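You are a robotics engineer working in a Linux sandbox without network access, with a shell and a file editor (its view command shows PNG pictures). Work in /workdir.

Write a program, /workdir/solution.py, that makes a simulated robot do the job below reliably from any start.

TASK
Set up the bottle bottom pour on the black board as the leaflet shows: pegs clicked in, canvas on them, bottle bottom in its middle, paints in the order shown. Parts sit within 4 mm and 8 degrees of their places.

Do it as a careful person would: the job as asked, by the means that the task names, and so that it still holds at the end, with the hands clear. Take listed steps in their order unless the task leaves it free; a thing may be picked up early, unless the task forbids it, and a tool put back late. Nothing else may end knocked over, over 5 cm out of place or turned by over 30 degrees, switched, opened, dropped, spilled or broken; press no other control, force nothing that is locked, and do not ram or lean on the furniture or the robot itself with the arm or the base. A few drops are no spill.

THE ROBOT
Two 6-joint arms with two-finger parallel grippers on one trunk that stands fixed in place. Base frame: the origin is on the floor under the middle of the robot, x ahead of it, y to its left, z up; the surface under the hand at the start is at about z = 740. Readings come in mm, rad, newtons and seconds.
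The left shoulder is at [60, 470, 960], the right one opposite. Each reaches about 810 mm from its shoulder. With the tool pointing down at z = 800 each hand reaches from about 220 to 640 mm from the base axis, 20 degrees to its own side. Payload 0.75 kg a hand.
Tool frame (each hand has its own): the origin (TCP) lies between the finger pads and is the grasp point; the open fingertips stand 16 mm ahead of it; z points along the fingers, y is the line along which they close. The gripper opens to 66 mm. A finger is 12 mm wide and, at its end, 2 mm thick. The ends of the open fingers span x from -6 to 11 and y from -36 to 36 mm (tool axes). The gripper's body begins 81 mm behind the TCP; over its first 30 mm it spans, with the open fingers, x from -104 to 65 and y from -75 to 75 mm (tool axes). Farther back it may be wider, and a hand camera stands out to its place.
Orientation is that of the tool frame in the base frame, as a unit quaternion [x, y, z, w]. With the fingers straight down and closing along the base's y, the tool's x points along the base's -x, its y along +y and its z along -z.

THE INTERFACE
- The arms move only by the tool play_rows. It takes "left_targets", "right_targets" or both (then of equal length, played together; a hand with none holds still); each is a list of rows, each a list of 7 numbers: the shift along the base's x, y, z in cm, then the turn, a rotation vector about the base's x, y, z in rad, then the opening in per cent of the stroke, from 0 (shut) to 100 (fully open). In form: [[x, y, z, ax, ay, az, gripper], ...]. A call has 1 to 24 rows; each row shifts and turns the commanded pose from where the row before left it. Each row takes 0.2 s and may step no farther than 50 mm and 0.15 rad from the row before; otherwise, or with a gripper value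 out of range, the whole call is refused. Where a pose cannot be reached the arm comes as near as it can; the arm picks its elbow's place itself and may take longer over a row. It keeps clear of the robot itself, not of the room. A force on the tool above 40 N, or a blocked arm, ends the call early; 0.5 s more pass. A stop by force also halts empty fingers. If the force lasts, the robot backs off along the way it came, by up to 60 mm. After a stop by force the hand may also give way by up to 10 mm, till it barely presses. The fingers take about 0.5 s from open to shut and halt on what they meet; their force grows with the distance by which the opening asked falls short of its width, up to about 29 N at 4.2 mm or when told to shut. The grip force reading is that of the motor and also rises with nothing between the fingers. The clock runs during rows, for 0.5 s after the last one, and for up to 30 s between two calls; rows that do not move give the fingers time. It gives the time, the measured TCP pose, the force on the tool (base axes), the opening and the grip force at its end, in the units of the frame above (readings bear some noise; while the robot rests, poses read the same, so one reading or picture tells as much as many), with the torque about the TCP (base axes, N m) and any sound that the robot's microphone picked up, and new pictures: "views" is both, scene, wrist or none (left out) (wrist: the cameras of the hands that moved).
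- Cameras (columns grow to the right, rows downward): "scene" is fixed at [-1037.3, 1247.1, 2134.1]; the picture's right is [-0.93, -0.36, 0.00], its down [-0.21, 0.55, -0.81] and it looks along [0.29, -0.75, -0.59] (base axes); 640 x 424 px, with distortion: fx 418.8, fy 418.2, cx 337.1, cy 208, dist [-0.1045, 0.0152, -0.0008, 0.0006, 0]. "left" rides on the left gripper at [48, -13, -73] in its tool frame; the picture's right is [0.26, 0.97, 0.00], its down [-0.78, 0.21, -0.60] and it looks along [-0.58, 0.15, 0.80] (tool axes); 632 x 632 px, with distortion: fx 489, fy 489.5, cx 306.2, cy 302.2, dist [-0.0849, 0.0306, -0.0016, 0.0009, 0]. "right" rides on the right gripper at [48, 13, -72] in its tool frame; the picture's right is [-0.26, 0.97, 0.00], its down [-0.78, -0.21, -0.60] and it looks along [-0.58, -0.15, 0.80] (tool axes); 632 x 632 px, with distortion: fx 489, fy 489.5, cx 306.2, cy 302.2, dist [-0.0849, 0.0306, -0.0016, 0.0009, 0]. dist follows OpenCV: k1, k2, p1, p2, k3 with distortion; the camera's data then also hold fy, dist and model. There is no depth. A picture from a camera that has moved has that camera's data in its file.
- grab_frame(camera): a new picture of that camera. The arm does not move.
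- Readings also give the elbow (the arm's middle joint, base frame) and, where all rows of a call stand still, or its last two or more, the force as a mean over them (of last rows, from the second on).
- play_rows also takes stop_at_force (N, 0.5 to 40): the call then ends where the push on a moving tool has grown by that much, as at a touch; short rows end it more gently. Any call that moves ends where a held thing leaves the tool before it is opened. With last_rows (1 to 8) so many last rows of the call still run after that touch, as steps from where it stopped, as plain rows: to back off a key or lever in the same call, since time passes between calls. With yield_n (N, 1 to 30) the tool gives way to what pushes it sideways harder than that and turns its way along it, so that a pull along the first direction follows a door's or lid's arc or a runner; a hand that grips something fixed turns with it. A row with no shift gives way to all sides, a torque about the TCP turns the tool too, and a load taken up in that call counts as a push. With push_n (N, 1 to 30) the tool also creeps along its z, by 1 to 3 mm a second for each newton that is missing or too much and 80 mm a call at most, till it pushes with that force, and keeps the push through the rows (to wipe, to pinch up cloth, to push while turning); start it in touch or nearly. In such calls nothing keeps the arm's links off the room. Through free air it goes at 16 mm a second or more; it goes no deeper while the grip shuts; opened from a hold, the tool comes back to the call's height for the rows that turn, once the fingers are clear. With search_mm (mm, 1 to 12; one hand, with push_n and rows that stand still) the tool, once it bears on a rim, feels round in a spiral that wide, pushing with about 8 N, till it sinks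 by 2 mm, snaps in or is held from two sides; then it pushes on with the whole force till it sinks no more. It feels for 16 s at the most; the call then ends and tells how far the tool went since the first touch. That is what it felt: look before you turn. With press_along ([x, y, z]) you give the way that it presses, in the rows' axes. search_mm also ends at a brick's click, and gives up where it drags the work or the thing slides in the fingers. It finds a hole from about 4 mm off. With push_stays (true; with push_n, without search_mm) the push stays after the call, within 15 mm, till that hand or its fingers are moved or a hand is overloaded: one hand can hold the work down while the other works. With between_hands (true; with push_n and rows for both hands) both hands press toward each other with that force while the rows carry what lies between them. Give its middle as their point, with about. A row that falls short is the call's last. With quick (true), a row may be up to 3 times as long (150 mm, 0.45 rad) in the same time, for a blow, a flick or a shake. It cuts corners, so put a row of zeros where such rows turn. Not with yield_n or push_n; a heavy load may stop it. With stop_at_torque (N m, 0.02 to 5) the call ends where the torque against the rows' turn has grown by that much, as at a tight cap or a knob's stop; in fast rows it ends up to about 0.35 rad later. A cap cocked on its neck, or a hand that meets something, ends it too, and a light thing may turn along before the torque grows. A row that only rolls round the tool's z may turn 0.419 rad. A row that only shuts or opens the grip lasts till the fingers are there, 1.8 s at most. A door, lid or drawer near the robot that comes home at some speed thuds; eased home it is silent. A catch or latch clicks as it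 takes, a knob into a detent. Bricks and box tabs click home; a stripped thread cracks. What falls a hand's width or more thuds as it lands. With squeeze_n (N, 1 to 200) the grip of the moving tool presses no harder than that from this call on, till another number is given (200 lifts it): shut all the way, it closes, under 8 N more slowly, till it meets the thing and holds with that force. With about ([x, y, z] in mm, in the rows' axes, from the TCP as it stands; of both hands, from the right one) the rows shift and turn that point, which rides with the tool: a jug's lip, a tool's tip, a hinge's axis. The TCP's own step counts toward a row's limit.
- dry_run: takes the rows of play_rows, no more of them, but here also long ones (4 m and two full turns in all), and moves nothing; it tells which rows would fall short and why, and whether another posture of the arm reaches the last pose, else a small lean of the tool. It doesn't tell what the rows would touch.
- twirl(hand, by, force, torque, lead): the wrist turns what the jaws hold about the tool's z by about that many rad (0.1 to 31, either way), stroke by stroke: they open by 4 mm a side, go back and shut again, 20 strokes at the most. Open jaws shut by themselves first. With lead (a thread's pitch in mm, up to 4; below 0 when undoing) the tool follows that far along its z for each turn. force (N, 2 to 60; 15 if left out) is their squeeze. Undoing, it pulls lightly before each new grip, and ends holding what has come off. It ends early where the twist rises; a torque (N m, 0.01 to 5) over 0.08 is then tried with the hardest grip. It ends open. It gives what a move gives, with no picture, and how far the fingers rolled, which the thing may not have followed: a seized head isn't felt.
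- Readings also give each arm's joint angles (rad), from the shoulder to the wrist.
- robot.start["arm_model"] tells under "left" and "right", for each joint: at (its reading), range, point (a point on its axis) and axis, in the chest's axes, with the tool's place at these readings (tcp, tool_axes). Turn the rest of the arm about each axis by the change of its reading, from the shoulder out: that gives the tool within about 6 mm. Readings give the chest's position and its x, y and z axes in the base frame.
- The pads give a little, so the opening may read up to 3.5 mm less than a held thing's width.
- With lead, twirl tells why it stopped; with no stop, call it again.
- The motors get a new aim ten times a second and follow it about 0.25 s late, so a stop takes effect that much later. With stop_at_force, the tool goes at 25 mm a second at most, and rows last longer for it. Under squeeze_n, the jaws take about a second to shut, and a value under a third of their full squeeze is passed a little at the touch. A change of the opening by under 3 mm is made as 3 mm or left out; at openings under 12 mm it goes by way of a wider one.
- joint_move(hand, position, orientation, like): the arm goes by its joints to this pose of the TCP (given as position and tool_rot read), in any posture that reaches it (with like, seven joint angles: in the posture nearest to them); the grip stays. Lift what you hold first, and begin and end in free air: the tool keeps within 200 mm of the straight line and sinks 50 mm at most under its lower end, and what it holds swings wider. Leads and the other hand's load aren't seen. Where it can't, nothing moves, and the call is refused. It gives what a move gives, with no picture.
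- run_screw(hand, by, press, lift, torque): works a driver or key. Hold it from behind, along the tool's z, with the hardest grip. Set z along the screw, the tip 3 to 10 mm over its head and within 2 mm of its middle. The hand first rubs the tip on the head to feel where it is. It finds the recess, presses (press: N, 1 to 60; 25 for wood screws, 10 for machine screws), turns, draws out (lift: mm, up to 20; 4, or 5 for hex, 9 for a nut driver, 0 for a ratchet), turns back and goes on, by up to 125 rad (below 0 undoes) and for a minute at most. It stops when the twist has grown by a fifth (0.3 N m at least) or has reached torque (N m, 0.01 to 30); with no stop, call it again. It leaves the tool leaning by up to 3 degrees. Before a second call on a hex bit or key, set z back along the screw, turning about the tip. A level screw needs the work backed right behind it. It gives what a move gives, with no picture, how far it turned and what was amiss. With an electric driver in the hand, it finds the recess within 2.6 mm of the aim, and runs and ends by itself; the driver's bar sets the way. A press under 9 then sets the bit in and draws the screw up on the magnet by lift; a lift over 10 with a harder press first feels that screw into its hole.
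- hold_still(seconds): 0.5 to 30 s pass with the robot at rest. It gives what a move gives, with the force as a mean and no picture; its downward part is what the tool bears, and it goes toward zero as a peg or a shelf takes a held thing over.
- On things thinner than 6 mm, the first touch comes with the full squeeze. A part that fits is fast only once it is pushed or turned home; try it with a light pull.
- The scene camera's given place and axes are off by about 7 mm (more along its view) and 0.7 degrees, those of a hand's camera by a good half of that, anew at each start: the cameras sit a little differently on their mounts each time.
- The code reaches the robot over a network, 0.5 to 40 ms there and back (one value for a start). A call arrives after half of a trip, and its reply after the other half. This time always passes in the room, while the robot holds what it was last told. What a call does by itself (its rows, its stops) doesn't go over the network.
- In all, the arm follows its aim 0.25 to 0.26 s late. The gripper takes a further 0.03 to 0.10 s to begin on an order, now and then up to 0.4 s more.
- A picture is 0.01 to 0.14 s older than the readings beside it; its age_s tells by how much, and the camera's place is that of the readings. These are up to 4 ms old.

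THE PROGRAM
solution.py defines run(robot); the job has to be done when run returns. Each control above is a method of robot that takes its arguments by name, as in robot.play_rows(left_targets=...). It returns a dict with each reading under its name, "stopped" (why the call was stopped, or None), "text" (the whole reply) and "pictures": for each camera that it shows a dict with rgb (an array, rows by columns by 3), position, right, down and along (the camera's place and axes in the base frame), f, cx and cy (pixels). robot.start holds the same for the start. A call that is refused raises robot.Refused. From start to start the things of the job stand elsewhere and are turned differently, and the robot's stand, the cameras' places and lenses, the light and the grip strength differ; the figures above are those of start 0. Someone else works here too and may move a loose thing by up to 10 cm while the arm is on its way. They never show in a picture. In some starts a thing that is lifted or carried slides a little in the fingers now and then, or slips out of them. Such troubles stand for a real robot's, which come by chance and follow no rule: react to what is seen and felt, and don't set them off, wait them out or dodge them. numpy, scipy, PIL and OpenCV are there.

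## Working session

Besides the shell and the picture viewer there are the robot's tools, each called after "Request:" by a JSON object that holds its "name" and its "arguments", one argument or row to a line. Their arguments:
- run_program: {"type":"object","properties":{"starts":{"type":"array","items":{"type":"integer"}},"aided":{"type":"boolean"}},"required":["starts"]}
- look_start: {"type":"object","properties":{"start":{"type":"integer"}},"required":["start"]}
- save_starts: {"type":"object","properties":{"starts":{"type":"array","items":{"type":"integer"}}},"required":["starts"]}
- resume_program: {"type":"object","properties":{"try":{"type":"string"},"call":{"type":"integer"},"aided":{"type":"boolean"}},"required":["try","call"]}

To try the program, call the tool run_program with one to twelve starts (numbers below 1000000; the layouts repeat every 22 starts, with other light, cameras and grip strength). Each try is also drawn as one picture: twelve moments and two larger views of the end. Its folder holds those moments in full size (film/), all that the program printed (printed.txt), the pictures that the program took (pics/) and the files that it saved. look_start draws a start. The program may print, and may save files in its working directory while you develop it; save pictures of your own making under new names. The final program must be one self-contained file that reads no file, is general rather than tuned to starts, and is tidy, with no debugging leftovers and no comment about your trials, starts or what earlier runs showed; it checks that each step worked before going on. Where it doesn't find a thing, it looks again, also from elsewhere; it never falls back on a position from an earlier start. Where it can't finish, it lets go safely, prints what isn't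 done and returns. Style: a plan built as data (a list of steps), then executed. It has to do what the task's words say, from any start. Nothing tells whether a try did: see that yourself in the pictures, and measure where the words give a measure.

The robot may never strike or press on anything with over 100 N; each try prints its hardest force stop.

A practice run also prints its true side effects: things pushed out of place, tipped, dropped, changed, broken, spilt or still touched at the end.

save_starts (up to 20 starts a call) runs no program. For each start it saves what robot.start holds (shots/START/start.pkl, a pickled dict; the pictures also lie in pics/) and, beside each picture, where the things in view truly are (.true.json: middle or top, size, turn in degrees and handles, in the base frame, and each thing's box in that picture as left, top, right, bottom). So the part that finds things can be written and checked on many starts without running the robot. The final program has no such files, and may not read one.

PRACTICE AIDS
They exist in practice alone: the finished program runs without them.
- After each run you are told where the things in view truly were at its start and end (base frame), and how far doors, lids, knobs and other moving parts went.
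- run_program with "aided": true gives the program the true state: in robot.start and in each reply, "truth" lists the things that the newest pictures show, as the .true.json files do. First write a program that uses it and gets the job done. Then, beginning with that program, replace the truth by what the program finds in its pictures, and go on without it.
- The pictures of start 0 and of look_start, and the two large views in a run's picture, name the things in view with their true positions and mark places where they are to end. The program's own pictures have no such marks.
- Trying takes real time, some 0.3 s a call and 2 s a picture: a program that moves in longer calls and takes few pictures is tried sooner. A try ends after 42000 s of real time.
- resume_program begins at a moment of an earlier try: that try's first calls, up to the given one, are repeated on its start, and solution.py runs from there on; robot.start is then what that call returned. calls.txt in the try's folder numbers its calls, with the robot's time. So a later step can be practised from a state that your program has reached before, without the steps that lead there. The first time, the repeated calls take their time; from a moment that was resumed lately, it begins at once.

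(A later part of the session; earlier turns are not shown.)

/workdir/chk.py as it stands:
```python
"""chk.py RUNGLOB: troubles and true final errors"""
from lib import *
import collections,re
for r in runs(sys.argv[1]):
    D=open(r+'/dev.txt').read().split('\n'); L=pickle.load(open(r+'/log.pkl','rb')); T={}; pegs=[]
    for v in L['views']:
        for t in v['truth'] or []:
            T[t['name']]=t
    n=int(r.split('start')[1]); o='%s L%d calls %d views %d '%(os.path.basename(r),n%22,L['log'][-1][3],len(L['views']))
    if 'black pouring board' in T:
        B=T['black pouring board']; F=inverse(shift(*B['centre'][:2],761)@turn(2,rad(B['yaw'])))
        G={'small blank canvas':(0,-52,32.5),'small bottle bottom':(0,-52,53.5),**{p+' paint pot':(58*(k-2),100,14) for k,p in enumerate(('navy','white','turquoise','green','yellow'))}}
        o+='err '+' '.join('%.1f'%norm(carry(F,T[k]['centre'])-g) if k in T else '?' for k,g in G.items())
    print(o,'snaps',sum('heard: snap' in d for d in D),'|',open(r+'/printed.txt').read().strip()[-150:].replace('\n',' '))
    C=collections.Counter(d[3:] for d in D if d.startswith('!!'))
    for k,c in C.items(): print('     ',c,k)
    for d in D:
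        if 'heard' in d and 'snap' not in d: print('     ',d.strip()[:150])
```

```bash
cd /workdir && cat p/85_worker.py
```

```text
# ------------------------------------------------------------------------------ handling

@dataclass
class Step:
    """A part, its place in the frame of the board and the way in which it is seated there."""
    part: Part
    place: np.ndarray
    seat: callable
    slack: float = 0.0


class Worker(Lookout):
    """Takes parts, carries them and sets them down, and checks each of these by sight."""

    def __init__(self, robot):
        super().__init__(robot)
        self.carried = self.held = self.grip = self.way_out = self.attempt = None
        self.setbacks = 0

    # Taking and letting go.

    def withdraw(self):
        """Takes the hand back the way by which it came among the things."""
        if self.way_out:
            (arm, pose, opening), self.way_out = self.way_out, None
            if not self.held:
                arm.grip(opening)
            elif arm.squeeze < self.carried.squeeze:
                arm.grip(0, self.carried.squeeze)
            arm.glide(pose, 6)

    def take(self, part, hold):
        """Picks a part up, making sure at each stage that it still is where it was."""
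        arm, grips, self.attempt = hold.arm, hold.grips, hold
        self.go(arm, hold.hover)
        arm.grip(grips.opening)
        self.way_out = arm, arm.tool, grips.opening
        self.confirm(part, [arm.photograph()], hold.pose)
        for distance, tolerance in ((20, 2.0), (0, 1.3)):
            correction = part.pose @ inverse(hold.pose)
            arm.approach(shift(*hold.way * distance) @ correction @ hold.tool, tolerance)
            self.confirm(part, [arm.photograph()], part.pose)
        grip = inverse(hold.pose) @ hold.tool
        grip = grip @ shift(*carry(inverse(part.pose @ grip), arm.tool[:3, 3]) * [1, 0, 1])
        arm.grip(0, part.squeeze)
        part.lose(part.pose)
        if not -5 < arm.gap - grips.width < 4 + 8 * (part is self.scene.canvas):
            raise Trouble(f'the fingers missed the {part.name}')
        self.keep(arm, part, grips, part.hanging(grip))
        self.way_out, self.setbacks = (arm, correction @ arm.tool_at(hold.lifted), grips.opening), 0
        self.withdraw()

    def keep(self, arm, part, grips, grip):
        self.carried, self.held, self.grip = part, (arm, part.keeping(grips, grip)), grip
        balls = part.shape.balls()
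        arm.load = np.c_[carry(inverse(grip), balls[:, :3]), balls[:, 3]]

    def let_go(self):
        arm, grips = self.held
        self.carried.lose(arm.tool @ inverse(self.grip))
        self.held, arm.load = None, np.zeros((0, 4))
        arm.grip(grips.opening)

    def release(self, part, hold):
        """Opens the fingers, withdraws the hand and looks at where the part has come to rest."""
        arm = hold.arm
        self.let_go()
        self.way_out, self.attempt = (arm, shift(*hold.way * HOVER) @ arm.tool, arm.opening), None
        self.withdraw()
        part.pose, self.board_state = hold.pose, 'known'
        try:
            views = self.look_around(hold.pose[:3, 3], 200 + part.shape.radius, 2)
        finally:
            part.lose(hold.pose)
        self.confirm(part, views, self.board_shift(views, part, hold.pose) @ hold.pose)

    def board_shift(self, views, part, pose):
        """How the board has shifted, as the views show it past a part at some pose."""
        board, covers = self.scene.board, [part.shape.block(pose)]
        if self.held and part is self.scene.canvas:
            covers += self.held[0].body()
        self.track_board(views, covers)
        return self.scene.board @ inverse(board)

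    # Carrying.

    def inspect_grip(self, part):
        """Looks at how the part lies in the hand, and returns the views.

        The hand that holds the canvas sees it edge-on only, so the other hand looks at that.
        """
        arm, grips = self.held
        if arm.gap < grips.width - 8:
            self.let_go()
            raise Trouble(f'the {part.name} has slipped from the fingers')
        if part is self.scene.canvas:
            views = self.look_around((arm.tool @ inverse(self.grip))[:3, 3], 330, 2)
        else:
            views = [arm.photograph()]
        pivot, close = shift(PAD_X, 0, FINGERTIP - 6), [view.within(arm.tool) for view in views]
        poses = pivot @ turn(1, rad([0, -15, 15, -30, 30, -50, 50])) @ inverse(self.grip @ pivot)
        steady = part.fit(close, poses[0], [0.6, 0.5, 0.6, 0.02, 0.015, 0.02], (2, 1.2, 1))
        slid = [part.fit(close, pose, [4, 0.7, 4, 0.03, 0.25, 0.03], (7, 5, 3, 2, 1, 1))
                for pose in poses]
        fit = max([steady, *slid], key=lambda fit: fit.score - 0.1 * (fit is not steady)
                  - 0.1 * norm(difference(fit.pose, steady.pose)[3:]))
        if fit.share > 0.5 and fit.hits > 12:
            self.keep(arm, part, grips, inverse(part.spun_like(fit.pose, poses[0])))
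        return views

    def realign(self, part, hold):
        """Looks at the part in the hand and at the board, and corrects a hold for any shift."""
        grip, views = self.grip, self.inspect_grip(part)
        pose = self.board_shift(views, part, hold.arm.tool @ inverse(self.grip)) @ hold.pose
        tool = pose @ self.grip @ inverse(hold.pose @ grip) @ hold.tool
        change = difference(tool, hold.tool)
        if norm(change[:3]) > 5 or norm(change[3:]) > 0.1:
            raise Trouble(f'the {part.name} has slid in the fingers')
        hold.pose, hold.tool = pose, tool

    def bring(self, part, goal, pose):
        """Carries the part in the hand over a pose, or wherever is best on the way to its goal.

        Returns the hold that sets it down there.
        """
        self.inspect_grip(part)
        arm, grips = self.held
        holds = {} if pose is None else holds_with(self.scene, arm, part, pose, grips, True)
        hold = next(iter(holds.values()), None)
        if hold is None or hold.cost > 5.5:
            _, hold = plan_move(self.scene, self.arms, part, goal, self.held, self.setbacks > 2)
        self.attempt = hold
        self.go(arm, hold.lifted)
        self.way_out = arm, arm.tool, grips.opening
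        self.realign(part, hold)
        return hold

    # The ways to seat a part.

    def set_down(self, part, hold):
        hold.arm.approach(shift(z=18) @ hold.tool, 2.0)
        self.realign(part, hold)
        hold.arm.approach(shift(z=-0.7) @ hold.tool, 1.3)

    def set_aside(self, part, hold):
        """On open ground a part is down as soon as it bears on it."""
        if hold.arm.creep(shift(z=18) @ hold.tool):
            self.realign(part, hold)
            hold.arm.creep(shift(z=-1) @ hold.tool)

    def plug_in(self, part, hold):
        """Feels for the hole with the pin of a peg, then clicks it in."""
        arm = hold.arm
        arm.sounds = ''
        for offset in [0 * Z, 0 * Z, *circle(1.5, 5), *circle(3, 8)]:
            arm.approach(shift(*offset + 15 * Z) @ hold.tool, 2.0)
            self.realign(part, hold)
            arm.approach(shift(*offset + 13.5 * Z) @ hold.tool, 1.3)
            arm.glide(shift(*offset + 5 * Z) @ hold.tool, 3)
            reached = difference(arm.tool, hold.tool)[:3]
            part.clicked = reached[2] < 9.2 and arm.click(shift(*reached[:2]) @ hold.tool)
            if part.clicked or difference(arm.tool, hold.tool)[2] < 8.3:
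                return
        raise Trouble(f'the {part.name} does not find its hole')

    def press_home(self, part, goal):
        """Presses with the shut fingers on a peg that stands in its hole but has not clicked."""
        holds = [hold for arm in self.arms
                 for hold in holds_with(self.scene, arm, part, goal, part.thumb, True).values()]
        if not holds:
            raise Stuck(f'no hand can press the {part.name}')
        hold = min(holds, key=lambda hold: hold.cost)
        arm = hold.arm
        self.go(arm, hold.hover)
        arm.grip(0, part.squeeze)
        self.way_out = arm, arm.tool, 0
        arm.approach(shift(z=8) @ hold.tool, 1.3)
        arm.sounds = ''
        part.clicked = arm.click(hold.tool) or part.pressed
        part.pressed = True
        part.lose(goal)

    def lay_down(self, part, hold):
        """Sets the hanging edge of the canvas on the far pegs, lowers the edge that is held with a
        light grip, and slides the canvas until it is seen to lie in its place.
        """
        arm = hold.arm
        pitch = math.asin(-hold.tool[2, 2])
        hinge = hold.pose @ shift(69.5, 0, CANVAS.bottom)
        tilted = hinge @ turn(1, pitch) @ inverse(hinge) @ hold.pose @ self.grip
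        arm.approach(shift(z=10) @ tilted, 2.0)
        arm.approach(tilted, 2.0)
        arm.grip(0, 5)
        level = shift(z=1.5) @ hold.tool
        arm.approach(level, 2.0)
        for _ in range(5):
            views = self.look_around(hold.pose[:3, 3], 330, 2)
            hold.pose = self.board_shift(views, part, hold.pose) @ hold.pose
            fit = part.fit(views, hold.pose, [8, 8, 2, 0.03, 0.03, 0.1], (12, 8, 5, 3, 2, 1.2))
            error = difference(fit.pose, hold.pose)
            point = carry(hold.pose @ inverse(fit.pose), arm.tool[:3, 3])
            aligned = norm(error[:2]) < 1.3 and abs(error[5]) < rad(3)
            if fit.share < 0.6 or aligned and arm.tool[2, 3] - point[2] < 1.5:
                break
            level = make_pose((turn(2, -error[5]) @ level)[:3, :3], point - 0.5 * Z)
            arm.approach(level, 2.0)

    # Making room.

    def push_canvas(self, push):
        arm, canvas = push.arm, self.scene.canvas
        self.go(arm, push.hover)
        arm.grip(0)
        self.way_out = arm, arm.tool, 0
        arm.approach(push.start, 2.0)
        canvas.lose(push.result)
        arm.creep(push.end)
        self.way_out = arm, shift(*HOVER * Z - 10 * push.result[:3, 0]) @ arm.tool, 0
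        self.withdraw()
        self.locate(canvas)

    def uncover(self, peg):
        """Slides the canvas along its stand, off a peg that may be hidden or hemmed in by it."""
        push = plan_push(self.scene, self.arms, peg)
        if push:
            self.push_canvas(push)

    def clear_canvas(self):
        """Takes the bottle bottom off the canvas, if it stands there."""
        scene, dome, canvas = self.scene, self.scene.dome, self.scene.canvas.pose
        if dome.pose is not None and CANVAS.block(canvas).distance(dome.pose[:3, 3]) < 20:
            for pose, _ in stopovers(scene, dome, self.arms):
                if norm((pose - canvas)[:3, 3]) > 180:
                    self.work_on(Step(dome, inverse(scene.board) @ pose, Worker.set_aside, 40))
                    return

    # Following the plan.

    def goal(self, step):
        """The place of a part. On the canvas it is halfway to where the canvas has its middle."""
        goal, canvas = self.scene.board @ step.place, self.scene.canvas.pose
        if step.part is self.scene.dome and canvas is not None and norm((canvas - goal)[:2, 3]) < 5:
            goal[:2, 3] += (canvas - goal)[:2, 3] / 2
        return goal

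    def in_place(self, step):
        return step.part.pose is not None and step.part.seated(self.goal(step), step.slack)

    def seek(self, part, stuck):
        """Finds a part if it is lost. A peg that has eluded one search may be under the canvas."""
        if self.scene.canvas.pose is None:
            self.locate(self.scene.canvas)
        if part.pose is None:
            if stuck and part in self.scene.pegs:
                self.uncover(part)
            self.locate(part)

    def advance(self, step):
        """Moves a part to its goal, or to a stop on the way there."""
        part, goal, pose = step.part, self.goal(step), None
        if not self.held:
            if part in self.scene.pegs and part.in_hole(goal):
                return self.press_home(part, goal)
            if part in self.scene.pegs and hindrance(self.scene, self.arms, part) > 12:
                self.uncover(part)
            if part is self.scene.canvas:
                self.clear_canvas()
            source, target = plan_move(self.scene, self.arms, part, goal)
            self.take(part, source)
            pose = target.pose
        hold = self.bring(part, goal, pose)
        arrived = norm(hold.pose[:3, 3] - goal[:3, 3]) < 6
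        (step.seat if arrived else Worker.set_aside)(self, part, hold)
        self.release(part, hold)

    def work_on(self, step):
        """Works on a step until it is done, or has been tried too often."""
        part, stuck = step.part, 0
        for _ in range(16):
            try:
                self.withdraw()
                if self.board_state == 'lost':
                    self.locate_board()
                if not self.held:
                    self.seek(part, stuck)
                if self.in_place(step):
                    return
                self.advance(step)
            except Trouble as trouble:
                report(trouble)
                if self.attempt:
                    self.attempt.arm.failures.append(self.attempt.tool)
                self.setbacks, self.attempt = self.setbacks + 1, None
                if isinstance(trouble, Stuck):
                    stuck += 1
                    self.start_afresh(part)
                if stuck > 3:
                    break
        raise Trouble(f'the {part.name} cannot be set in place')

    def start_afresh(self, part):
        """Puts down what the hand holds, on open ground if it can, and forgets where it lies."""
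        if self.held:
            arm, grips = self.held
            spots = self.scene.free_spots(part) if part.attitudes else np.zeros((0, 3))
            steps = (spots - carry(arm.tool, arm.load[:, :3]).mean(0)) * [1, 1, 0]
            options = arm.solve(shift(*steps.T) @ arm.tool, np.sign(arm.q[4]))
            with contextlib.suppress(Trouble):
                self.make_way(arm)
                above = arm.easiest(options, self.blocks(arm), 5)
                if above is not None:
                    self.go(arm, above)
                self.way_out = arm, arm.tool, grips.opening
                arm.creep(shift(z=TABLE - carry(arm.tool, arm.load[:, :3])[:, 2].min()) @ arm.tool)
            self.let_go()
        elif part.pose is not None:
            part.lose(part.pose)

    def review(self, plan):
        """Looks at the finished board; a part that is not seen in its place counts as lost."""
        views = self.look_around(self.scene.board[:3, 3], 360, 4)
        self.track_board(views)
        for step in plan:
            if step.part not in self.scene.pegs:
                self.confirm(step.part, views, step.part.pose)

    def execute(self, plan):
        """Takes the steps in their order, and takes up again any that has come undone."""
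        for _ in range(4):
            for step in plan:
                self.work_on(step)
                step.slack = 1.2
            try:
                self.review(plan)
            except Trouble as trouble:
                report(trouble)
            if self.board_state != 'lost' and all(map(self.in_place, plan)):
                return

    def retire(self):
        """Lets go of anything still held and takes both hands clear."""
        with contextlib.suppress(Trouble):
            if self.held:
                self.start_afresh(self.carried)
            self.withdraw()
        for arm in self.arms:
            with contextlib.suppress(Trouble):
                self.park(arm)
```

```bash
cd /workdir && cat p/50_arm.py
```

```text
# ------------------------------------------------------------------------------ an arm

# Expected size of the errors of an arm: joint offsets, pose of its foot, pose of its camera.
ARM_ERRORS = np.array([0.012] * 3 + [0.04] * 3 + [6] * 3 + [0.005] * 3 + [4] * 3 + [0.005] * 3)
WORKING_RANGES = JOINT_RANGES + [[0.07, 0.07, 0.45, 0.07, 0.07, 0.07],
                                 [-0.07, -0.005, -0.07, -0.07, -0.07, -0.07]]
JOINT_COST = np.array([1.0, 1.0, 1.0, 0.5, 0.5, 0.3])
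# Joints stick and slip, so smaller corrections than these are not tried.
FINEST_STEP = np.array([0.0009, 0.001, 0.0014, 0.005, 0.003, 0.012])
STIFFNESS = np.array([650, 220, 550, 100, 200, 50])  # N m for each rad
MOST_TRIM = np.array([0.002, 0.005, 0.003, 0.003, 0.003, 0.003])


def friction_lag(q):
    """How far the joints come to rest from their aim: after a falling and after a rising move."""
    reach = norm(joint_frames(q)[3][:2, 3]) / 1000
    return np.array([[0.002, 0.093 * reach + 0.003, 0.011, 0.002, 0.006, 0.002],
                     [-0.002, 0.025 * reach - 0.006, -0.001, -0.002, -0.002, -0.002]])


def usable(q, slack=0.0):
    """Whether joint readings keep off the end stops and off a stretched elbow."""
    return ((q > WORKING_RANGES[0] - slack) & (q < WORKING_RANGES[1] + slack)).all(-1)


def awkwardness(q):
    """Cost of postures near a stretched elbow, a straight wrist or an end stop."""
    to_stop = np.minimum(q - JOINT_RANGES[0], JOINT_RANGES[1] - q).min(-1)
    return (12 * np.clip(0.95 - q[..., 2], 0, 1) ** 2
            + 25 * np.clip(0.55 - abs(q[..., 4]), 0, 1) ** 2
            + 4 * np.clip(0.25 - to_stop, 0, 1) + 0.1 * abs(q[..., 3]))


class Arm:
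    """One arm: its calibrated model, its latest readings and the ways to move it."""

    def __init__(self, robot, hand):
        self.robot, self.hand = robot, hand
        self.foot = shift(*SHOULDERS[hand])
        self.errors = np.zeros(len(ARM_ERRORS))
        self.load, self.sounds, self.failures = np.zeros((0, 4)), '', []
        self.note(robot.start)
        self.opening, self.squeeze = min(self.gap, STROKE), 200
        self.aim = self.q.copy()
        self.trim = np.zeros((2, 6))

    # The model.

    @property
    def mount(self):
        return displaced(nominal_mount(self.hand), self.errors[12:])

    @property
    def tool(self):
        return self.tool_at(self.q)

    def slip(self, q):
        """How far the true joint angles lie from these readings."""
        shove, swivel = self.errors[6:9], self.errors[9:12]
        tip = joint_frames(q)[-1][..., :3, 3]
        weights = np.array([0.001] * 3 + [0.5] * 3)
        error = np.concatenate([shove + np.cross(swivel, tip), swivel + 0 * tip], -1) * weights
        slopes = jacobian(q) * weights[:, None]
        across = np.swapaxes(slopes, -1, -2)
        return self.errors[:6] + np.linalg.solve(across @ slopes + 1e-4 * np.eye(6),
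                                                 across @ error[..., None])[..., 0]

    def tool_at(self, q):
        """Where the tool truly is at these joint readings."""
        return self.read_pose(q + self.slip(q))

    def read_pose(self, q):
        """Where the robot takes the tool to be at these joint readings."""
        return self.foot @ joint_frames(q)[-1]

    def solve(self, tools, bend):
        """Joint readings for true tool poses; NaN where these lie out of reach."""
        true = joint_angles(inverse(self.foot) @ tools, bend)
        q = true - self.errors[:6]
        unsure = np.array(usable(q, 0.07))
        q[~unsure] = np.nan
        for _ in range(7):
            before, q[unsure] = q[unsure], true[unsure] - self.slip(q[unsure])
            unsure[unsure] = abs(q[unsure] - before).max(-1) > 0.002
        return np.where((usable(q) & ~unsure)[..., None], q, np.nan)

    def azimuth_of(self, point):
        return heading(np.asarray(point)[:2] - self.foot[:2, 3])

    def detour(self, q):
        """Cost of the way to these joint readings with a load; the wrist had better not flip."""
        return 0.2 * abs(q - self.q) @ JOINT_COST + 1.5 * (q[..., 4] * self.q[4] < 0)

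    def discouragement(self, tools):
        """For each tool pose, how often the arm has failed at one much like it."""
        return sum((norm((tools - failed)[:, :3, 3]) < 15)
                   * np.exp(-4 * ((tools - failed)[:, :3, :3] ** 2).sum((1, 2)))
                   for failed in self.failures)

    def body(self, spare=0.0):
        """Blocks around the forearm, the hand, its fingers and its load."""
        forearm, *_, tool = self.foot @ np.array(joint_frames(self.q)[2:])
        blocks = [Block(frame @ shift(z=middle), np.add([radius, radius, half], spare), round=True)
                  for frame, middle, half, radius
                  in ((forearm, 150, 150, 45), (tool, -150, 75, 105), (tool, -30, 46, 45))]
        if len(self.load):
            low, high = self.load[:, :3].min(0), self.load[:, :3].max(0)
            blocks.append(Block(tool @ shift(*(low + high) / 2), (high - low) / 2 + spare))
        return blocks

    def room(self, q, blocks, balls=None):
        """Clearance of the hand, its load and the forearm at each row of joint readings."""
        balls = np.vstack([hand_balls(self.opening), self.load]) if balls is None else balls
        frames = joint_frames(np.atleast_2d(q + self.slip(np.asarray(q))))
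        forearm = carry(self.foot @ frames[2], np.outer([120, 180, 240], Z))
        points = np.concatenate([carry(self.foot @ frames[-1], balls[:, :3]), forearm], 1)
        return clearance(points, np.r_[balls[:, 3], 40, 40, 40], blocks)

    # Readings.

    def note(self, reply):
        """Takes in a reply. The finer pose reading sharpens the joint readings."""
        name = self.hand + '_'
        q = np.array(reply[name + 'joint angles'])[JOINT_SLOTS] * JOINT_SIGNS[self.hand]
        pose = make_pose(Rotation.from_quat(reply[name + 'tool_rot']).as_matrix(),
                         reply[name + 'position'])
        noise = np.array([0.1] * 3 + [0.001] * 3)
        slopes = jacobian(q) / noise[:, None]
        self.q = q + np.linalg.solve(slopes.T @ slopes + np.eye(6) / 0.001 ** 2,
                                     slopes.T @ (difference(pose, self.read_pose(q)) / noise))
        self.gap = reply[name + 'finger_gap']
        self.sounds += str(reply.get('heard', ''))
        self.reply = reply
        return reply

    def photograph(self):
        picture = self.robot.grab_frame(camera=self.hand)['pictures'][self.hand]
        return View(picture, self.tool, self.mount, self.gap)

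    # Moves.

    def lag(self, q, rising):
        falling_lag, rising_lag = friction_lag(q) + self.trim
        return np.where(rising, rising_lag, falling_lag)

    def aim_joints(self, aim):
        """Gives the joints a new aim; by rows if the robot finds no way of its own."""
        pose, like = self.read_pose(aim), np.zeros(7)
        like[JOINT_SLOTS] = aim * JOINT_SIGNS[self.hand]
        try:
            self.note(self.robot.joint_move(
                hand=self.hand, position=pose[:3, 3].tolist(), like=like.tolist(),
                orientation=Rotation.from_matrix(pose[:3, :3]).as_quat().tolist()))
            stopped, self.aim = self.reply['stopped'], aim
        except self.robot.Refused:
            count = int(abs(aim - self.aim) @ [0.8, 0.8, 0.6, 0.35, 0.35, 0.35] / 0.045) + 1
            stopped = self.play(np.linspace(self.aim, aim, count + 1)[1:])
        if stopped:
            self.aim = self.q.copy()
        if stopped or abs(self.q - aim).max() > 0.2:
            trouble = Stuck if 'limit' in str(stopped) else Trouble
            raise trouble(f'the {self.hand} arm did not arrive')

    def swing(self, q):
        """Goes by the joints to these readings, through free air."""
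        self.aim_joints(q - self.lag(q, q > self.q))

    def relax(self):
        """Aims the joints at where they are, so that the hand presses on nothing."""
        self.aim_joints(self.q - (friction_lag(self.q) + self.trim).mean(0))

    def play(self, aims, rest=1, **options):
        """Plays rows through these joint aims, then rests for some rows."""
        poses = self.read_pose(np.vstack([self.aim, *aims]))
        steps = [difference(b, a) * [0.1, 0.1, 0.1, 1, 1, 1] for a, b in zip(poses, poses[1:])]
        rows = [[*map(float, step), float(100 * self.opening / STROKE)]
                for step in steps + [np.zeros(6)] * rest]
        self.aim = np.vstack([self.aim, *aims])[-1]
        for first in range(0, len(rows), 24):
            try:
                reply = self.note(self.robot.play_rows(
                    **{self.hand + '_targets': rows[first:first + 24]}, **options))
            except self.robot.Refused as refusal:
                reply = {'stopped': str(refusal)}
            if reply['stopped'] or 'out of reach' in reply['text']:
                self.aim = self.q.copy()
                return reply['stopped'] or 'out of reach'
        return None

    def grip(self, opening, squeeze=None):
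        self.opening = float(np.clip(opening, 0, STROKE))
        self.squeeze = squeeze or self.squeeze
        self.play([], rest=3, squeeze_n=self.squeeze)

    def glide(self, goal, pace=12.0, **options):
        """Moves the tool straight to a true pose, pace mm a row, allowing for joint friction."""
        start = self.tool
        step = difference(goal, start)
        count = math.ceil(max(norm(step[:3]) / pace, norm(step[3:]) / 0.08, 1))
        tools = np.array([displaced(start, step * (k + 1) / count) for k in range(count)])
        path = self.solve(tools, np.sign(self.q[4] + self.errors[4]))
        if np.isnan(path).any() or abs(np.diff(np.vstack([self.q, path]), axis=0)).max() > 0.6:
            raise Trouble(f'the {self.hand} arm has no straight way')
        aims, held, way = [self.aim], self.q, np.zeros(6)
        for q in path:
            moving = abs(q - held) > FINEST_STEP
            turning = moving & (np.sign(q - held) != way)
            way = np.where(moving, np.sign(q - held), way)
            if len(aims) == 1:
                aims.append(np.where(turning, held - self.lag(held, way > 0), self.aim))
            held = np.where(moving, q, held)
            aims.append(np.where(moving, q - self.lag(q, way > 0), aims[-1]))
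        stopped = self.play(aims[1:], **options)
        if not stopped:
            self.trim += 0.2 * (self.q - held) * [way < 0, way > 0]
            self.trim = np.clip(self.trim, -MOST_TRIM, MOST_TRIM)
        return stopped

    def press(self, goal, force):
        """Aims the tool at a pose and, through the give of its joints, pushes straight down."""
        q = self.solve(goal, np.sign(self.q[4] + self.errors[4]))
        if np.isnan(q).any():
            raise Trouble(f'the {self.hand} arm has no straight way')
        torques = -force * jacobian(q)[2] / 1000
        aim = q - self.lag(q, torques > 0) + torques / STIFFNESS
        return self.play(np.linspace(self.aim, aim, 4 + int(force / 4))[1:], rest=2)

    def click(self, goal):
        """Presses harder and harder at a pose until something snaps. Tells whether it did."""
        for force in (8, 15, 22, 29):
            if 'snap' in self.sounds or self.press(goal, force):
                break
        self.relax()
        return 'snap' in self.sounds

    def settle(self, goal, tolerance=1.0, tries=5):
        """Corrects the tool's pose in free air until the readings agree with the goal."""
        for _ in range(tries):
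            error = difference(goal, self.tool)
            if norm(error[:3]) < tolerance and norm(error[3:]) < 0.025 * tolerance:
                break
            self.glide(goal)

    def creep(self, goal):
        """Goes toward a pose a bit at a time. Tells whether it got there or was held back."""
        start = self.tool
        step = difference(goal, start)
        count = math.ceil(norm(step[:3]) / 9)
        for k in range(count):
            pose = displaced(start, step * (k + 1) / count)
            stopped = self.glide(pose, 4.5)
            behind = difference(pose, self.tool)[:3]
            if stopped or behind @ unit(step[:3]) > 5.5 or norm(behind) > 10:
                self.relax()
                return False
        return True

    def approach(self, goal, tolerance):
        if not self.creep(goal):
            raise Trouble(f'something is in the way of the {self.hand} hand')
        self.settle(goal, tolerance)

    def route(self, goal, blocks):
        """Joint waypoints from here to the goal that keep clear of the blocks, or None."""
        def free(a, b):
            count = int(max(abs(b - a) * JOINT_COST) / 0.03) + 2
            return self.room(np.linspace(a, b, count), blocks).min() > margin

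        def raised(q, height):
            return q - np.array([0, 1, 0, 0, 0, 0]) * height

        room = self.room([self.q, goal], blocks).min()
        margin = min(25, 0.7 * room - 0.5, room - 0.5)
        middle = (self.q + goal) / 2
        ways = [[]] + [[raised(middle, h)] for h in (0.15, 0.3)]
        ways += [[raised(self.q, h), raised(goal, h)] for h in (0.12, 0.25, 0.4, 0.6)]
        detours = np.random.default_rng(0).normal(size=(60, 6)) * [0.3, 0.3, 0.3, 0.5, 0.5, 0.5]
        ways += [[raised(self.q, 0.1), raised(middle, 0.3) + d, raised(goal, 0.1)] for d in detours]
        for way in ways:
            stops = np.array([self.q, *way, goal])
            if usable(stops[1:-1]).all() and all(map(free, stops, stops[1:])):
                return stops
        return None

    def travel(self, goal, blocks):
        stops = self.route(goal, blocks)
        if stops is None:
            raise Trouble(f'the {self.hand} arm has no free way')
        for a, b in zip(stops, stops[1:]):
            count = int(max(abs(b - a) * JOINT_COST) / 0.55) + 1
            for q in np.linspace(a, b, count + 1)[1:]:
                self.swing(q)
        self.play([], rest=2)

    def viewpoints(self, target, distances, azimuths, tilts):
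        """Joint readings from which the camera looks at a target in the given directions."""
        distance, azimuth, tilt, roll = grid(distances, azimuths, tilts, rad(range(0, 360, 20)))
        cameras = shift(*target) @ pointing(azimuth, tilt, roll) @ shift(z=-distance)
        return np.vstack([self.solve(cameras @ inverse(self.mount), bend) for bend in (1, -1)])

    def easiest(self, options, blocks, margin=25):
        """Of many joint readings, the nearest that leave enough room, or None."""
        options = options[np.isfinite(options[:, 0])]
        cost = abs(options - self.q) @ JOINT_COST + 0.3 * awkwardness(options)
        for batch in np.array_split(options[np.argsort(cost)], len(options) // 100 + 1):
            clear = self.room(batch, blocks) > margin if len(batch) else []
            if np.any(clear):
                return batch[np.argmax(clear)]
        return None
```

```bash
cd /workdir && cat p/80_lookout.py p/90_run.py; ls d; cat t30.py; cat ed.py; cat t8.py
```

```text
# ------------------------------------------------------------------------------ looking

MIDDLE = np.array([480, 0, TABLE])
# Rounds of views over the left half of the table, mirrored for the right half: the x and y looked
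# at, and the tilt and azimuth of the camera in degrees.
SURVEY = [[(370, 220, 8, 0), (370, 450, 8, 0), (620, 450, 22, 0), (620, 220, 22, 0),
           (480, 340, 40, 0), (480, 340, 40, -80), (480, 340, 40, 70), (450, 30, 20, -50)],
          [(280, 100, 12, -90), (270, 340, 15, -90), (400, 620, 15, 30), (650, 600, 30, 20),
           (730, 340, 35, -10), (640, 60, 30, -40), (520, 250, 30, -40), (480, 420, 25, 140)]]
# Sides from which to look at a place: the swing from the arm's own side and the tilts, in degrees.
ASPECTS = [(-55, (25, 35)), (55, (25, 35)), (0, (8, 15, 25)), (180, (15, 25)), (0, (45, 55))]
# Views toward the leaflet: the y looked at, and the distance and tilt of the camera.
LEAFLET_VIEWS = [(0, 480, 60), (-120, 420, 55), (120, 420, 55)]


class Lookout:
    """Moves the arms about, one at a time, and keeps the scene up to date with their cameras."""

    def __init__(self, robot):
        self.arms = [Arm(robot, hand) for hand in SIDES]
        self.scene, self.parked, self.surveyed = None, set(), False
        self.board_state = 'known'

    def blocks(self, arm):
        """What an arm has to keep clear of: the things on the table and the other arm."""
        return (self.scene.blocks() if self.surveyed else UNKNOWN) + self.other(arm).body(30)

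    def other(self, arm):
        return self.arms[arm is self.arms[0]]

    def park(self, arm):
        if arm not in self.parked:
            rest = shift(330, arm.foot[1, 3], 1010) @ pointing(0, 0.3)
            arm.travel(arm.solve(rest, 1), self.blocks(arm))
            self.parked.add(arm)

    def make_way(self, arm):
        """Parks the other arm, unless it holds something."""
        if not len(self.other(arm).load):
            self.park(self.other(arm))

    def go(self, arm, q):
        self.make_way(arm)
        self.parked.discard(arm)
        arm.travel(q, self.blocks(arm))

    def view(self, arm, target, distances, azimuths, tilts):
        """A list with a picture of the target from the handiest of these directions, if any."""
        self.make_way(arm)
        options = arm.viewpoints(target, distances, azimuths, tilts)
        q = arm.easiest(options, self.blocks(arm) + UNKNOWN[:1])
        if q is None:
            return []
        arm.grip(STROKE)
        self.go(arm, q)
        return [arm.photograph()]

    def look_around(self, target, distance, count):
        """Pictures of a place from several sides, taken by the arm that is nearer or at work."""
        arm = min((arm for arm in self.arms if not len(arm.load)),
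                  key=lambda arm: norm(target[:2] - arm.foot[:2, 3]) + 150 * (arm in self.parked))
        views = []
        for swing, tilts in ASPECTS:
            if len(views) < count:
                azimuths = arm.azimuth_of(target) + rad(swing + np.array([-15, 0, 15]))
                views += self.view(arm, target, [distance, 1.2 * distance], azimuths, rad(tilts))
        return views

    def find_board(self, arm):
        """Seeks the black board ahead. Returns its rough pose and a sighting of it."""
        for offset, tilt in itertools.product(((0, 0), (0, -110), (0, 110), (110, 0)), (15, 28)):
            target = AHEAD + [*offset, 0]
            for view in self.view(arm, target, [430, 400], [arm.azimuth_of(target)], rad([tilt])):
                fit = board_as_seen(view, shift(*target), math.pi)
                if fit:
                    return on_level(fit.pose, BOARD_TOP), sighting(arm, view, fit)
        raise Trouble('the black board is not to be seen')

    def calibrate(self):
        """Both arms look at the board from many postures, which tells their errors and its pose."""
        for arm in self.arms:
            self.park(arm)
        board, first = self.find_board(self.arms[0])
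        sightings = {arm: [] for arm in self.arms}
        sightings[self.arms[0]].append(first)
        for arm in self.arms:
            for q in varied_postures(arm, board[:3, 3], 13, UNKNOWN):
                self.go(arm, q)
                view = arm.photograph()
                fit = board_as_seen(view, board, rad(10))
                if fit:
                    sightings[arm].append(sighting(arm, view, fit))
                    if len(sightings[arm]) in (3, 6):
                        board, _ = calibrate(self.arms, sightings, board)
            board, misses = calibrate(self.arms, sightings, board)
            if len(sightings[arm]) < 7 or np.median(misses) > 0.003:
                raise Trouble(f'the {arm.hand} arm could not be calibrated')
        self.scene = Scene(board)

    def sweep(self, places):
        views = []
        for arm in sorted(self.arms, key=lambda arm: arm in self.parked):
            side = SIDES[arm.hand]
            for x, y, tilt, azimuth in places:
                views += self.view(arm, np.array([x, y * side, TABLE + 10]), [370, 400],
                                   rad(azimuth * side + np.array([-10, 10])), rad([tilt]))
        return views

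    def claim(self, part, fits):
        """Gives a part the best of these fits that no other part stands in the way of."""
        fits = [fit for fit in fits if self.scene.vacant(part, fit.pose[:3, 3])]
        if fits:
            part.pose = self.scene.rested(part, best_fit(fits).pose)
        return bool(fits)

    def survey(self):
        """Finds the trays and all parts, with more pictures for as long as something is missing."""
        scene, views = self.scene, []
        for places in SURVEY:
            views += self.sweep(places)
            scene.trays = find_trays(views)
            for part in scene.parts:
                if part.pose is None:
                    self.claim(part, part.find(self.scene, views, MIDDLE, 700))
            if len(scene.trays) == 2 and all(part.pose is not None for part in scene.parts):
                break
        if len(scene.trays) < 2 or scene.canvas.pose is None:
            raise Trouble('the wooden boards or the canvas are not to be seen')
        scene.add_stand()
        self.surveyed = True

    def read_leaflet(self):
        """Finds the leaflet and returns the order of the paints that it shows."""
        views = []
        for y, distance, tilt in LEAFLET_VIEWS:
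            for arm in sorted(self.arms, key=lambda arm: arm in self.parked):
                azimuths = rad(np.array([-15, -25]) * SIDES[arm.hand])
                views += self.view(arm, np.array([760, y, 850]), [distance], azimuths, rad([tilt]))
            fit = find_leaflet(views)
            order = fit and paint_order(views, fit.pose)
            if order:
                self.scene.add_leaflet(fit.pose)
                return order
        raise Trouble('the leaflet cannot be read')

    def locate(self, part):
        """Finds a lost part: close to where it was last seen, then farther and farther around."""
        views = []
        for distance, reach, count in ((210 + part.shape.radius, 50, 2), (380, 170, 3)):
            views += self.look_around(part.whereabouts, distance, count)
            if self.claim(part, part.find(self.scene, views, part.whereabouts, reach)):
                return
        for places in SURVEY:
            views += self.sweep(places)
            if self.claim(part, part.find(self.scene, views, MIDDLE, 700)):
                return
        raise Stuck(f'the {part.name} is nowhere to be seen')

    def confirm(self, part, views, pose):
        """Gives a part the pose at which the views show it, which has to be close to this one.

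        A hand that comes for the canvas sees it edge-on, and so shifts it only if it has to.
        """
        for scale in (0.15, 1) if part is self.scene.canvas and len(views) == 1 else (1,):
            freedom = [4 * scale, 4 * scale, 0.7, 0.1 * scale, 0.1 * scale, 0.15 * scale ** 2]
            fit = part.fit(views, pose, freedom, (5, 3, 2, 1.2, 1.2), self.scene.floor(pose))
            if fit.share > 0.68:
                break
        astray = norm(difference(fit.pose, pose)[:3]) > 5.5 + part.shape.radius / 15
        if fit.share < part.least_share or fit.hits < 12 or astray:
            part.lose(pose)
            raise Trouble(f'the {part.name} is not where it was thought to be')
        part.pose = self.scene.rested(part, fit.pose)

    def track_board(self, views, covers=()):
        """Follows the board by what the views show of its markings."""
        scene = self.scene
        fit = fit_markings(views, scene.board, [2, 2, 0, 0, 0, 0.005], (3, 2, 1.2),
                           [*scene.things(), *covers])
        if fit.in_sight >= 25 and fit.share > 0.6:
            scene.move_board(fit.pose)
        elif fit.in_sight >= 25 and fit.share < 0.4 and self.board_state == 'known':
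            self.board_state = 'lost'
            raise Trouble('the black board is not where it was thought to be')

    def locate_board(self):
        scene = self.scene
        for arm in self.arms:
            self.park(arm)
        views = self.look_around(scene.board[:3, 3], 400, 3)
        yaws = heading(scene.board[:, 0]) + rad(np.arange(-40, 41, 2.5))
        guesses = [scene.board] + [seek_markings(view, scene.board, yaws) for view in views]
        fit = best_fit(fit_markings(views, on_level(guess, BOARD_TOP), [20, 20, 0, 0, 0, 0.1],
                                    (7, 5, 3, 1.5, 1.5), []) for guess in guesses)
        if fit.share < 0.35:
            raise Trouble('the black board is not to be seen')
        scene.move_board(fit.pose)
        self.board_state = 'just seen'


# ------------------------------------------------------------------------------ the job

def make_plan(scene, paints):
    """The steps in their order: pegs, canvas, bottle bottom, then the paints."""
    return [*(Step(peg, shift(*hole + 6.5 * Z), Worker.plug_in)
              for peg, hole in zip(scene.pegs, HOLES)),
            Step(scene.canvas, shift(*SQUARE_MIDDLE + 33 * Z), Worker.lay_down),
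            Step(scene.dome, shift(*SQUARE_MIDDLE + 54.5 * Z), Worker.set_down),
            *(Step(scene.pots[paint], shift(*socket + 13.5 * Z), Worker.set_down)
              for paint, socket in zip(paints, SOCKETS))]


def report(trouble):
    print(f'Trying again: {trouble}.')


def persist(action):
    """Gives an action three tries."""
    for _ in range(2):
        try:
            return action()
        except Trouble as trouble:
            report(trouble)
    return action()


def run(robot):
    worker, plan = Worker(robot), []
    try:
        persist(worker.calibrate)
        paints = persist(worker.read_leaflet)
        persist(worker.survey)
        plan = make_plan(worker.scene, paints)
        worker.execute(plan)
    except Trouble as trouble:
        print(f'Giving up: {trouble}.')
    worker.retire()
    undone = [step.part.name for step in plan if not worker.in_place(step)]
    if plan and not undone:
        print('The pour is set up.')
    else:
        print(f'Not in place: {", ".join(undone) or "all parts"}.')
bigcal.py
body.py
e1.py
e2.py
full.py
log.py
lost.py
setup.py
survey.py
trace.py
"""pots tipped in their sockets: can they be taken?"""
from t8 import *
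extra={'none':[], 'low':[grips_across(38,46,[50,58,65,75,90,105,120,130],[-8,-14],[8,4],cost=2.5)], 'ends':[grips_by_ends(52,60,[6,0,-6],3)], 'shallow':[grips_across(41,48,[50,65,75,90,105,120,130],[4,-2],[5],cost=2.5)]}
def one(run):
    S,A=scene_of(run,'yellow_paint'); out={k:[] for k in extra}; base=Pot.grips; order=('navy','white','turquoise','green','yellow')
    for k in (4,3,2,1,0):
        p=S.pots[order[k]]
        for az in range(0,360,45):
            P=S.board@shift(*SOCKETS[k])@turn(2,rad(az))@shift(9,0,14.8)@turn(1,rad(64)); pose=p.tidied(P)
            if clearance(carry(P,POT.balls()[:,:3])[None],0,S.things(p))[0]<0: continue
            b=min((h.cost for h in holds_at(S,A,p,pose).values()),default=99)
            for name,g in extra.items():
                p.grips=g; out[name].append(min(b,min((h.cost for h in holds_at(S,A,p,pose).values()),default=99)) if b>6 else b); del p.grips
        p.pose=None
    return out
R=pmap(one,['043_start98','043_start100','043_start106','042_start93'])
for name in extra:
    c=np.concatenate([r[name] for r in R]); print(name,len(c),'none',(c>50).mean().round(2),'>8',(c>8).mean().round(2))
c=np.min([np.concatenate([r[n] for r in R]) for n in extra],0); print('all',(c>50).mean(),(c>8).mean())
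S,A=scene_of('043_start102','green_paint'); p=S.pots['yellow']; pose=p.tidied(pickle.load(open('tilted102.pkl','rb')))
for name,g in extra.items(): p.grips=g; print(name,min((h.cost for h in holds_at(S,A,p,pose).values()),default=99))
def sub(f,a,b,c=1):
    import glob
    f=glob.glob('/workdir/p/%s*.py'%f)[0] if len(f)==2 else f
    s=open(f).read(); assert a in s,(f,a); open(f,'w').write(s.replace(a,b,c))
def cut(f,a,b,new):
    import glob
    f=glob.glob('/workdir/p/%s*.py'%f)[0] if len(f)==2 else f
    s=open(f).read(); i=s.index(a); j=s.index(b,i+1) if b else len(s); open(f,'w').write(s[:i]+new+s[j:])
from lib import *
def scene_of(run,state='ready'):
    D=pickle.load(open('/workdir/runs/%s/state_%s.pkl'%(run,state),'rb')); S=Scene(D['board']); S.trays=D['trays']; S.stand=D.get('stand'); S.fixtures=[Block(*b) for b in D['fixtures']]; S.leaflet=S.fixtures[0]
    for p,P in zip(S.parts,D['poses']): p.pose=P
    return S,[fake_arm(h,a['errors']) for h,a in zip(SIDES,D['arms'])]
if __name__=='__main__':
  for s in (53,58):
    run='035_start%d'%s; L=load(run); S,_=scene_of(run); V=views_of(L,'survey')[:16]; p=S.pots['white']
    pts=S.surface(p,MIDDLE,700,5)+21*Z; votes=cv2.GaussianBlur(vote(V,*p.paint,pts),(0,0),2)
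    sp=spots(V,*p.paint,pts,30); print(np.c_[sp,clearance(sp[:,None],0,S.things())].round().astype(int).tolist())
    cv2.imwrite('v/%s.png'%'ab'[s==58],cv2.resize((votes*255).astype(np.uint8),None,fx=2.5,fy=2.5))
  cv2.imwrite('v/a.png',np.hstack([cv2.imread('v/a.png'),cv2.imread('v/b.png')]))
```

```bash
cd /workdir && rm -rf p_bak3 && cp -r p p_bak3 && python chk.py '043_*' 2>&1 | cut -c1-260 | head -80; cat t4.py; cat d/trace.py | head -60
```

```text
043_start100 L12 calls 915 views 171 err 1.1 1.1 1.0 1.0 1.4 0.0 1.4 snaps 4 | The pour is set up.
      1 the peg 4 is not where it was thought to be
043_start101 L13 calls 924 views 166 err 1.1 2.3 2.2 0.0 2.0 0.0 0.0 snaps 4 | The pour is set up.
      1 the peg 1 is not where it was thought to be
043_start102 L14 calls 1094 views 194 err 0.5 1.6 0.8 0.8 0.7 2.2 9.8 snaps 4 | Giving up: the yellow paint cannot be set in place. Not in place: yellow paint.
      1 the peg 4 is not where it was thought to be
      1 the yellow paint is not where it was thought to be
      4 no hand can take the yellow paint
043_start103 L15 calls 956 views 176 err 1.4 1.1 0.6 0.7 1.2 2.0 2.1 snaps 4 | The pour is set up.
      1 the peg 1 is not where it was thought to be
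043_start104 L16 calls 1444 views 251 err 0.9 313.2 153.1 308.2 487.4 361.4 593.7 snaps 4 | Giving up: the canvas cannot be set in place. Not in place: bottle bottom, navy paint, white paint, turquoise paint, green paint, yellow paint.
      3 the peg 3 is not where it was thought to be
      1 the peg 3 is nowhere to be seen
      12 the left arm has no straight way
      2 something is in the way of the left hand
      1 the canvas has slipped from the fingers
043_start105 L17 calls 1348 views 238 err 0.6 1.7 1.2 1.3 0.8 0.9 0.2 snaps 4 | The pour is set up.
      1 the peg 2 is not where it was thought to be
      2 the peg 3 does not find its hole
      1 the peg 4 does not find its hole
043_start106 L18 calls 1119 views 201 err 0.5 2.4 2.0 1.1 0.7 1.2 1.3 snaps 4 | The pour is set up.
      1 the left arm has no straight way
043_start107 L19 calls 878 views 168 err 1.1 1.1 0.0 2.0 0.0 1.4 1.0 snaps 4 | The pour is set up.
      1 the peg 2 is not where it was thought to be
043_start109 L21 calls 828 views 150 err 0.5 2.2 1.4 0.5 0.5 1.1 1.9 snaps 4 | The pour is set up.
043_start97 L9 calls 976 views 178 err 1.6 2.2 1.6 1.1 1.6 1.2 1.6 snaps 4 | The pour is set up.
      1 something is in the way of the left hand
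043_start98 L10 calls 1023 views 193 err 0.8 1.1 1.1 1.6 0.8 0.3 0.8 snaps 4 | The pour is set up.
      1 the peg 2 is not where it was thought to be
      2 the peg 4 is not where it was thought to be
043_start99 L11 calls 910 views 169 err 0.5 1.0 0.2 1.2 0.3 0.3 0.3 snaps 4 | The pour is set up.
from lib import *
L=load(sys.argv[1]); a,b=int(sys.argv[2]),int(sys.argv[3])
np.set_printoptions(precision=3, suppress=True, linewidth=200)
for m in L['moves']:
    if a<=m['n']<=b:
        A=fake_arm(m['hand'],L['errors'][m['hand']])
        print(m['n'],m['kind'],'rows',0 if m['aims'] is None else len(m['aims']),'q',m['q'],'q-aim',m['q']-m['aim'],'dq',m['q']-m['q0'],'F',np.round(m['F']),A.tool_at(m['q'])[:3,3].round(1))
def traced(cls, name, show):
    f = getattr(cls, name)
    def g(self, *a, **k):
        try: r = f(self, *a, **k)
        except Trouble:
            t = show(self, 'FAIL', *a, **k)
            if t: say(t)
            raise
        t = show(self, r, *a, **k)
        if t: say(t)
        return r
    setattr(cls, name, g)
def force(a): return np.array(a.reply[a.hand + '_force']).round()
VERBOSE = False
traced(Arm, 'glide', lambda a, r, goal, *x, **k: VERBOSE and '    #%d glide err %s F%s gap %.1f' % (a.robot.n, fmt(difference(a.tool, goal)), force(a), a.gap))
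traced(Arm, 'press', lambda a, r, goal, f: '  #%d press %d %s F%s' % (a.robot.n, f, difference(a.tool, goal)[:3], force(a)))
traced(Arm, 'grip', lambda a, r, o, *x, **k: o == 0 and '  #%d shut gap %.1f' % (a.robot.n, a.gap))
traced(Arm, 'approach', lambda a, r, goal, tol: (VERBOSE or norm(difference(a.tool, goal)[:3]) > tol + 0.3) and '  #%d approach err %s' % (a.robot.n, fmt(difference(a.tool, goal))))
LAST = []
_fit = Part.fit
def fit(*a, **k):
    r = _fit(*a, **k)
    if a[4][0] == 12 and a[1]: say('  v%d lying %s %d/%d' % (a[1][0].number, fmt(difference(r.pose, a[2])), r.hits, r.in_sight))
    LAST.append(r); del LAST[:-8]; return r
Part.fit = fit
def _confirmed(w, r, part, views, pose):
    for v in views: w.arms[0].robot.views[v.number]['part'] = (part.name, LAST[-1].pose)
    return '  v%d confirm %s %s %d/%d' % (views[0].number if views else -1, r or '', fmt(difference(LAST[-1].pose, pose)), LAST[-1].hits, LAST[-1].in_sight)
traced(Lookout, 'confirm', _confirmed)
_inspect = Worker.inspect_grip
def inspect(w, part):
    before = inverse(w.grip); V = _inspect(w, part); f = best_fit(LAST[1:]); g = LAST[0]; say('  v%d in hand %s %d/%d (slid %d/%d) gap %.1f' % (len(w.arms[0].robot.views) - 1, fmt(difference(inverse(w.grip), before)), g.hits, g.in_sight, f.hits, f.in_sight, w.held[0].gap)); w.arms[0].robot.views[-1].update({'held': (part.name, inverse(w.grip))} if part.name != 'canvas' else {'part': ('canvas', w.held[0].tool @ inverse(w.grip))}); return V
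Worker.inspect_grip = inspect
_marks = fit_markings
def fit_markings(views, guess, freedom, spans, covers):
    f = _marks(views, guess, freedom, spans, covers); d = difference(f.pose, guess)
    if views and covers and (VERBOSE or f.in_sight >= 25 and (f.share < 0.75 or norm(d[:3]) > 1)): say('  v%d board %s %d/%d' % (views[0].number, fmt(d), f.hits, f.in_sight))
    return f
def describe(h): return '%s g%d tilt %.0f cost %.1f' % (h.arm.hand, h.grips.width, 180 - np.degrees(lean(h.tool)), h.cost)
traced(Worker, 'locate', lambda w, r, part: part.pose is not None and '  v%d located %s lean %.0f' % (len(w.arms[0].robot.views) - 1, part.pose[:3, 3], np.degrees(lean(part.pose))))
_plan_move = plan_move
def plan_move(scene, arms, part, goal, held=None, regrip=False):
    a, b = _plan_move(scene, arms, part, goal, held, regrip); say(' plan', part.name, 'held' if held else describe(a), '->', describe(b), 'GOAL' if norm(b.pose[:3, 3] - goal[:3, 3]) < 1 else b.pose[:3, 3].round()); return a, b
def report(trouble): say('!!', trouble)
```

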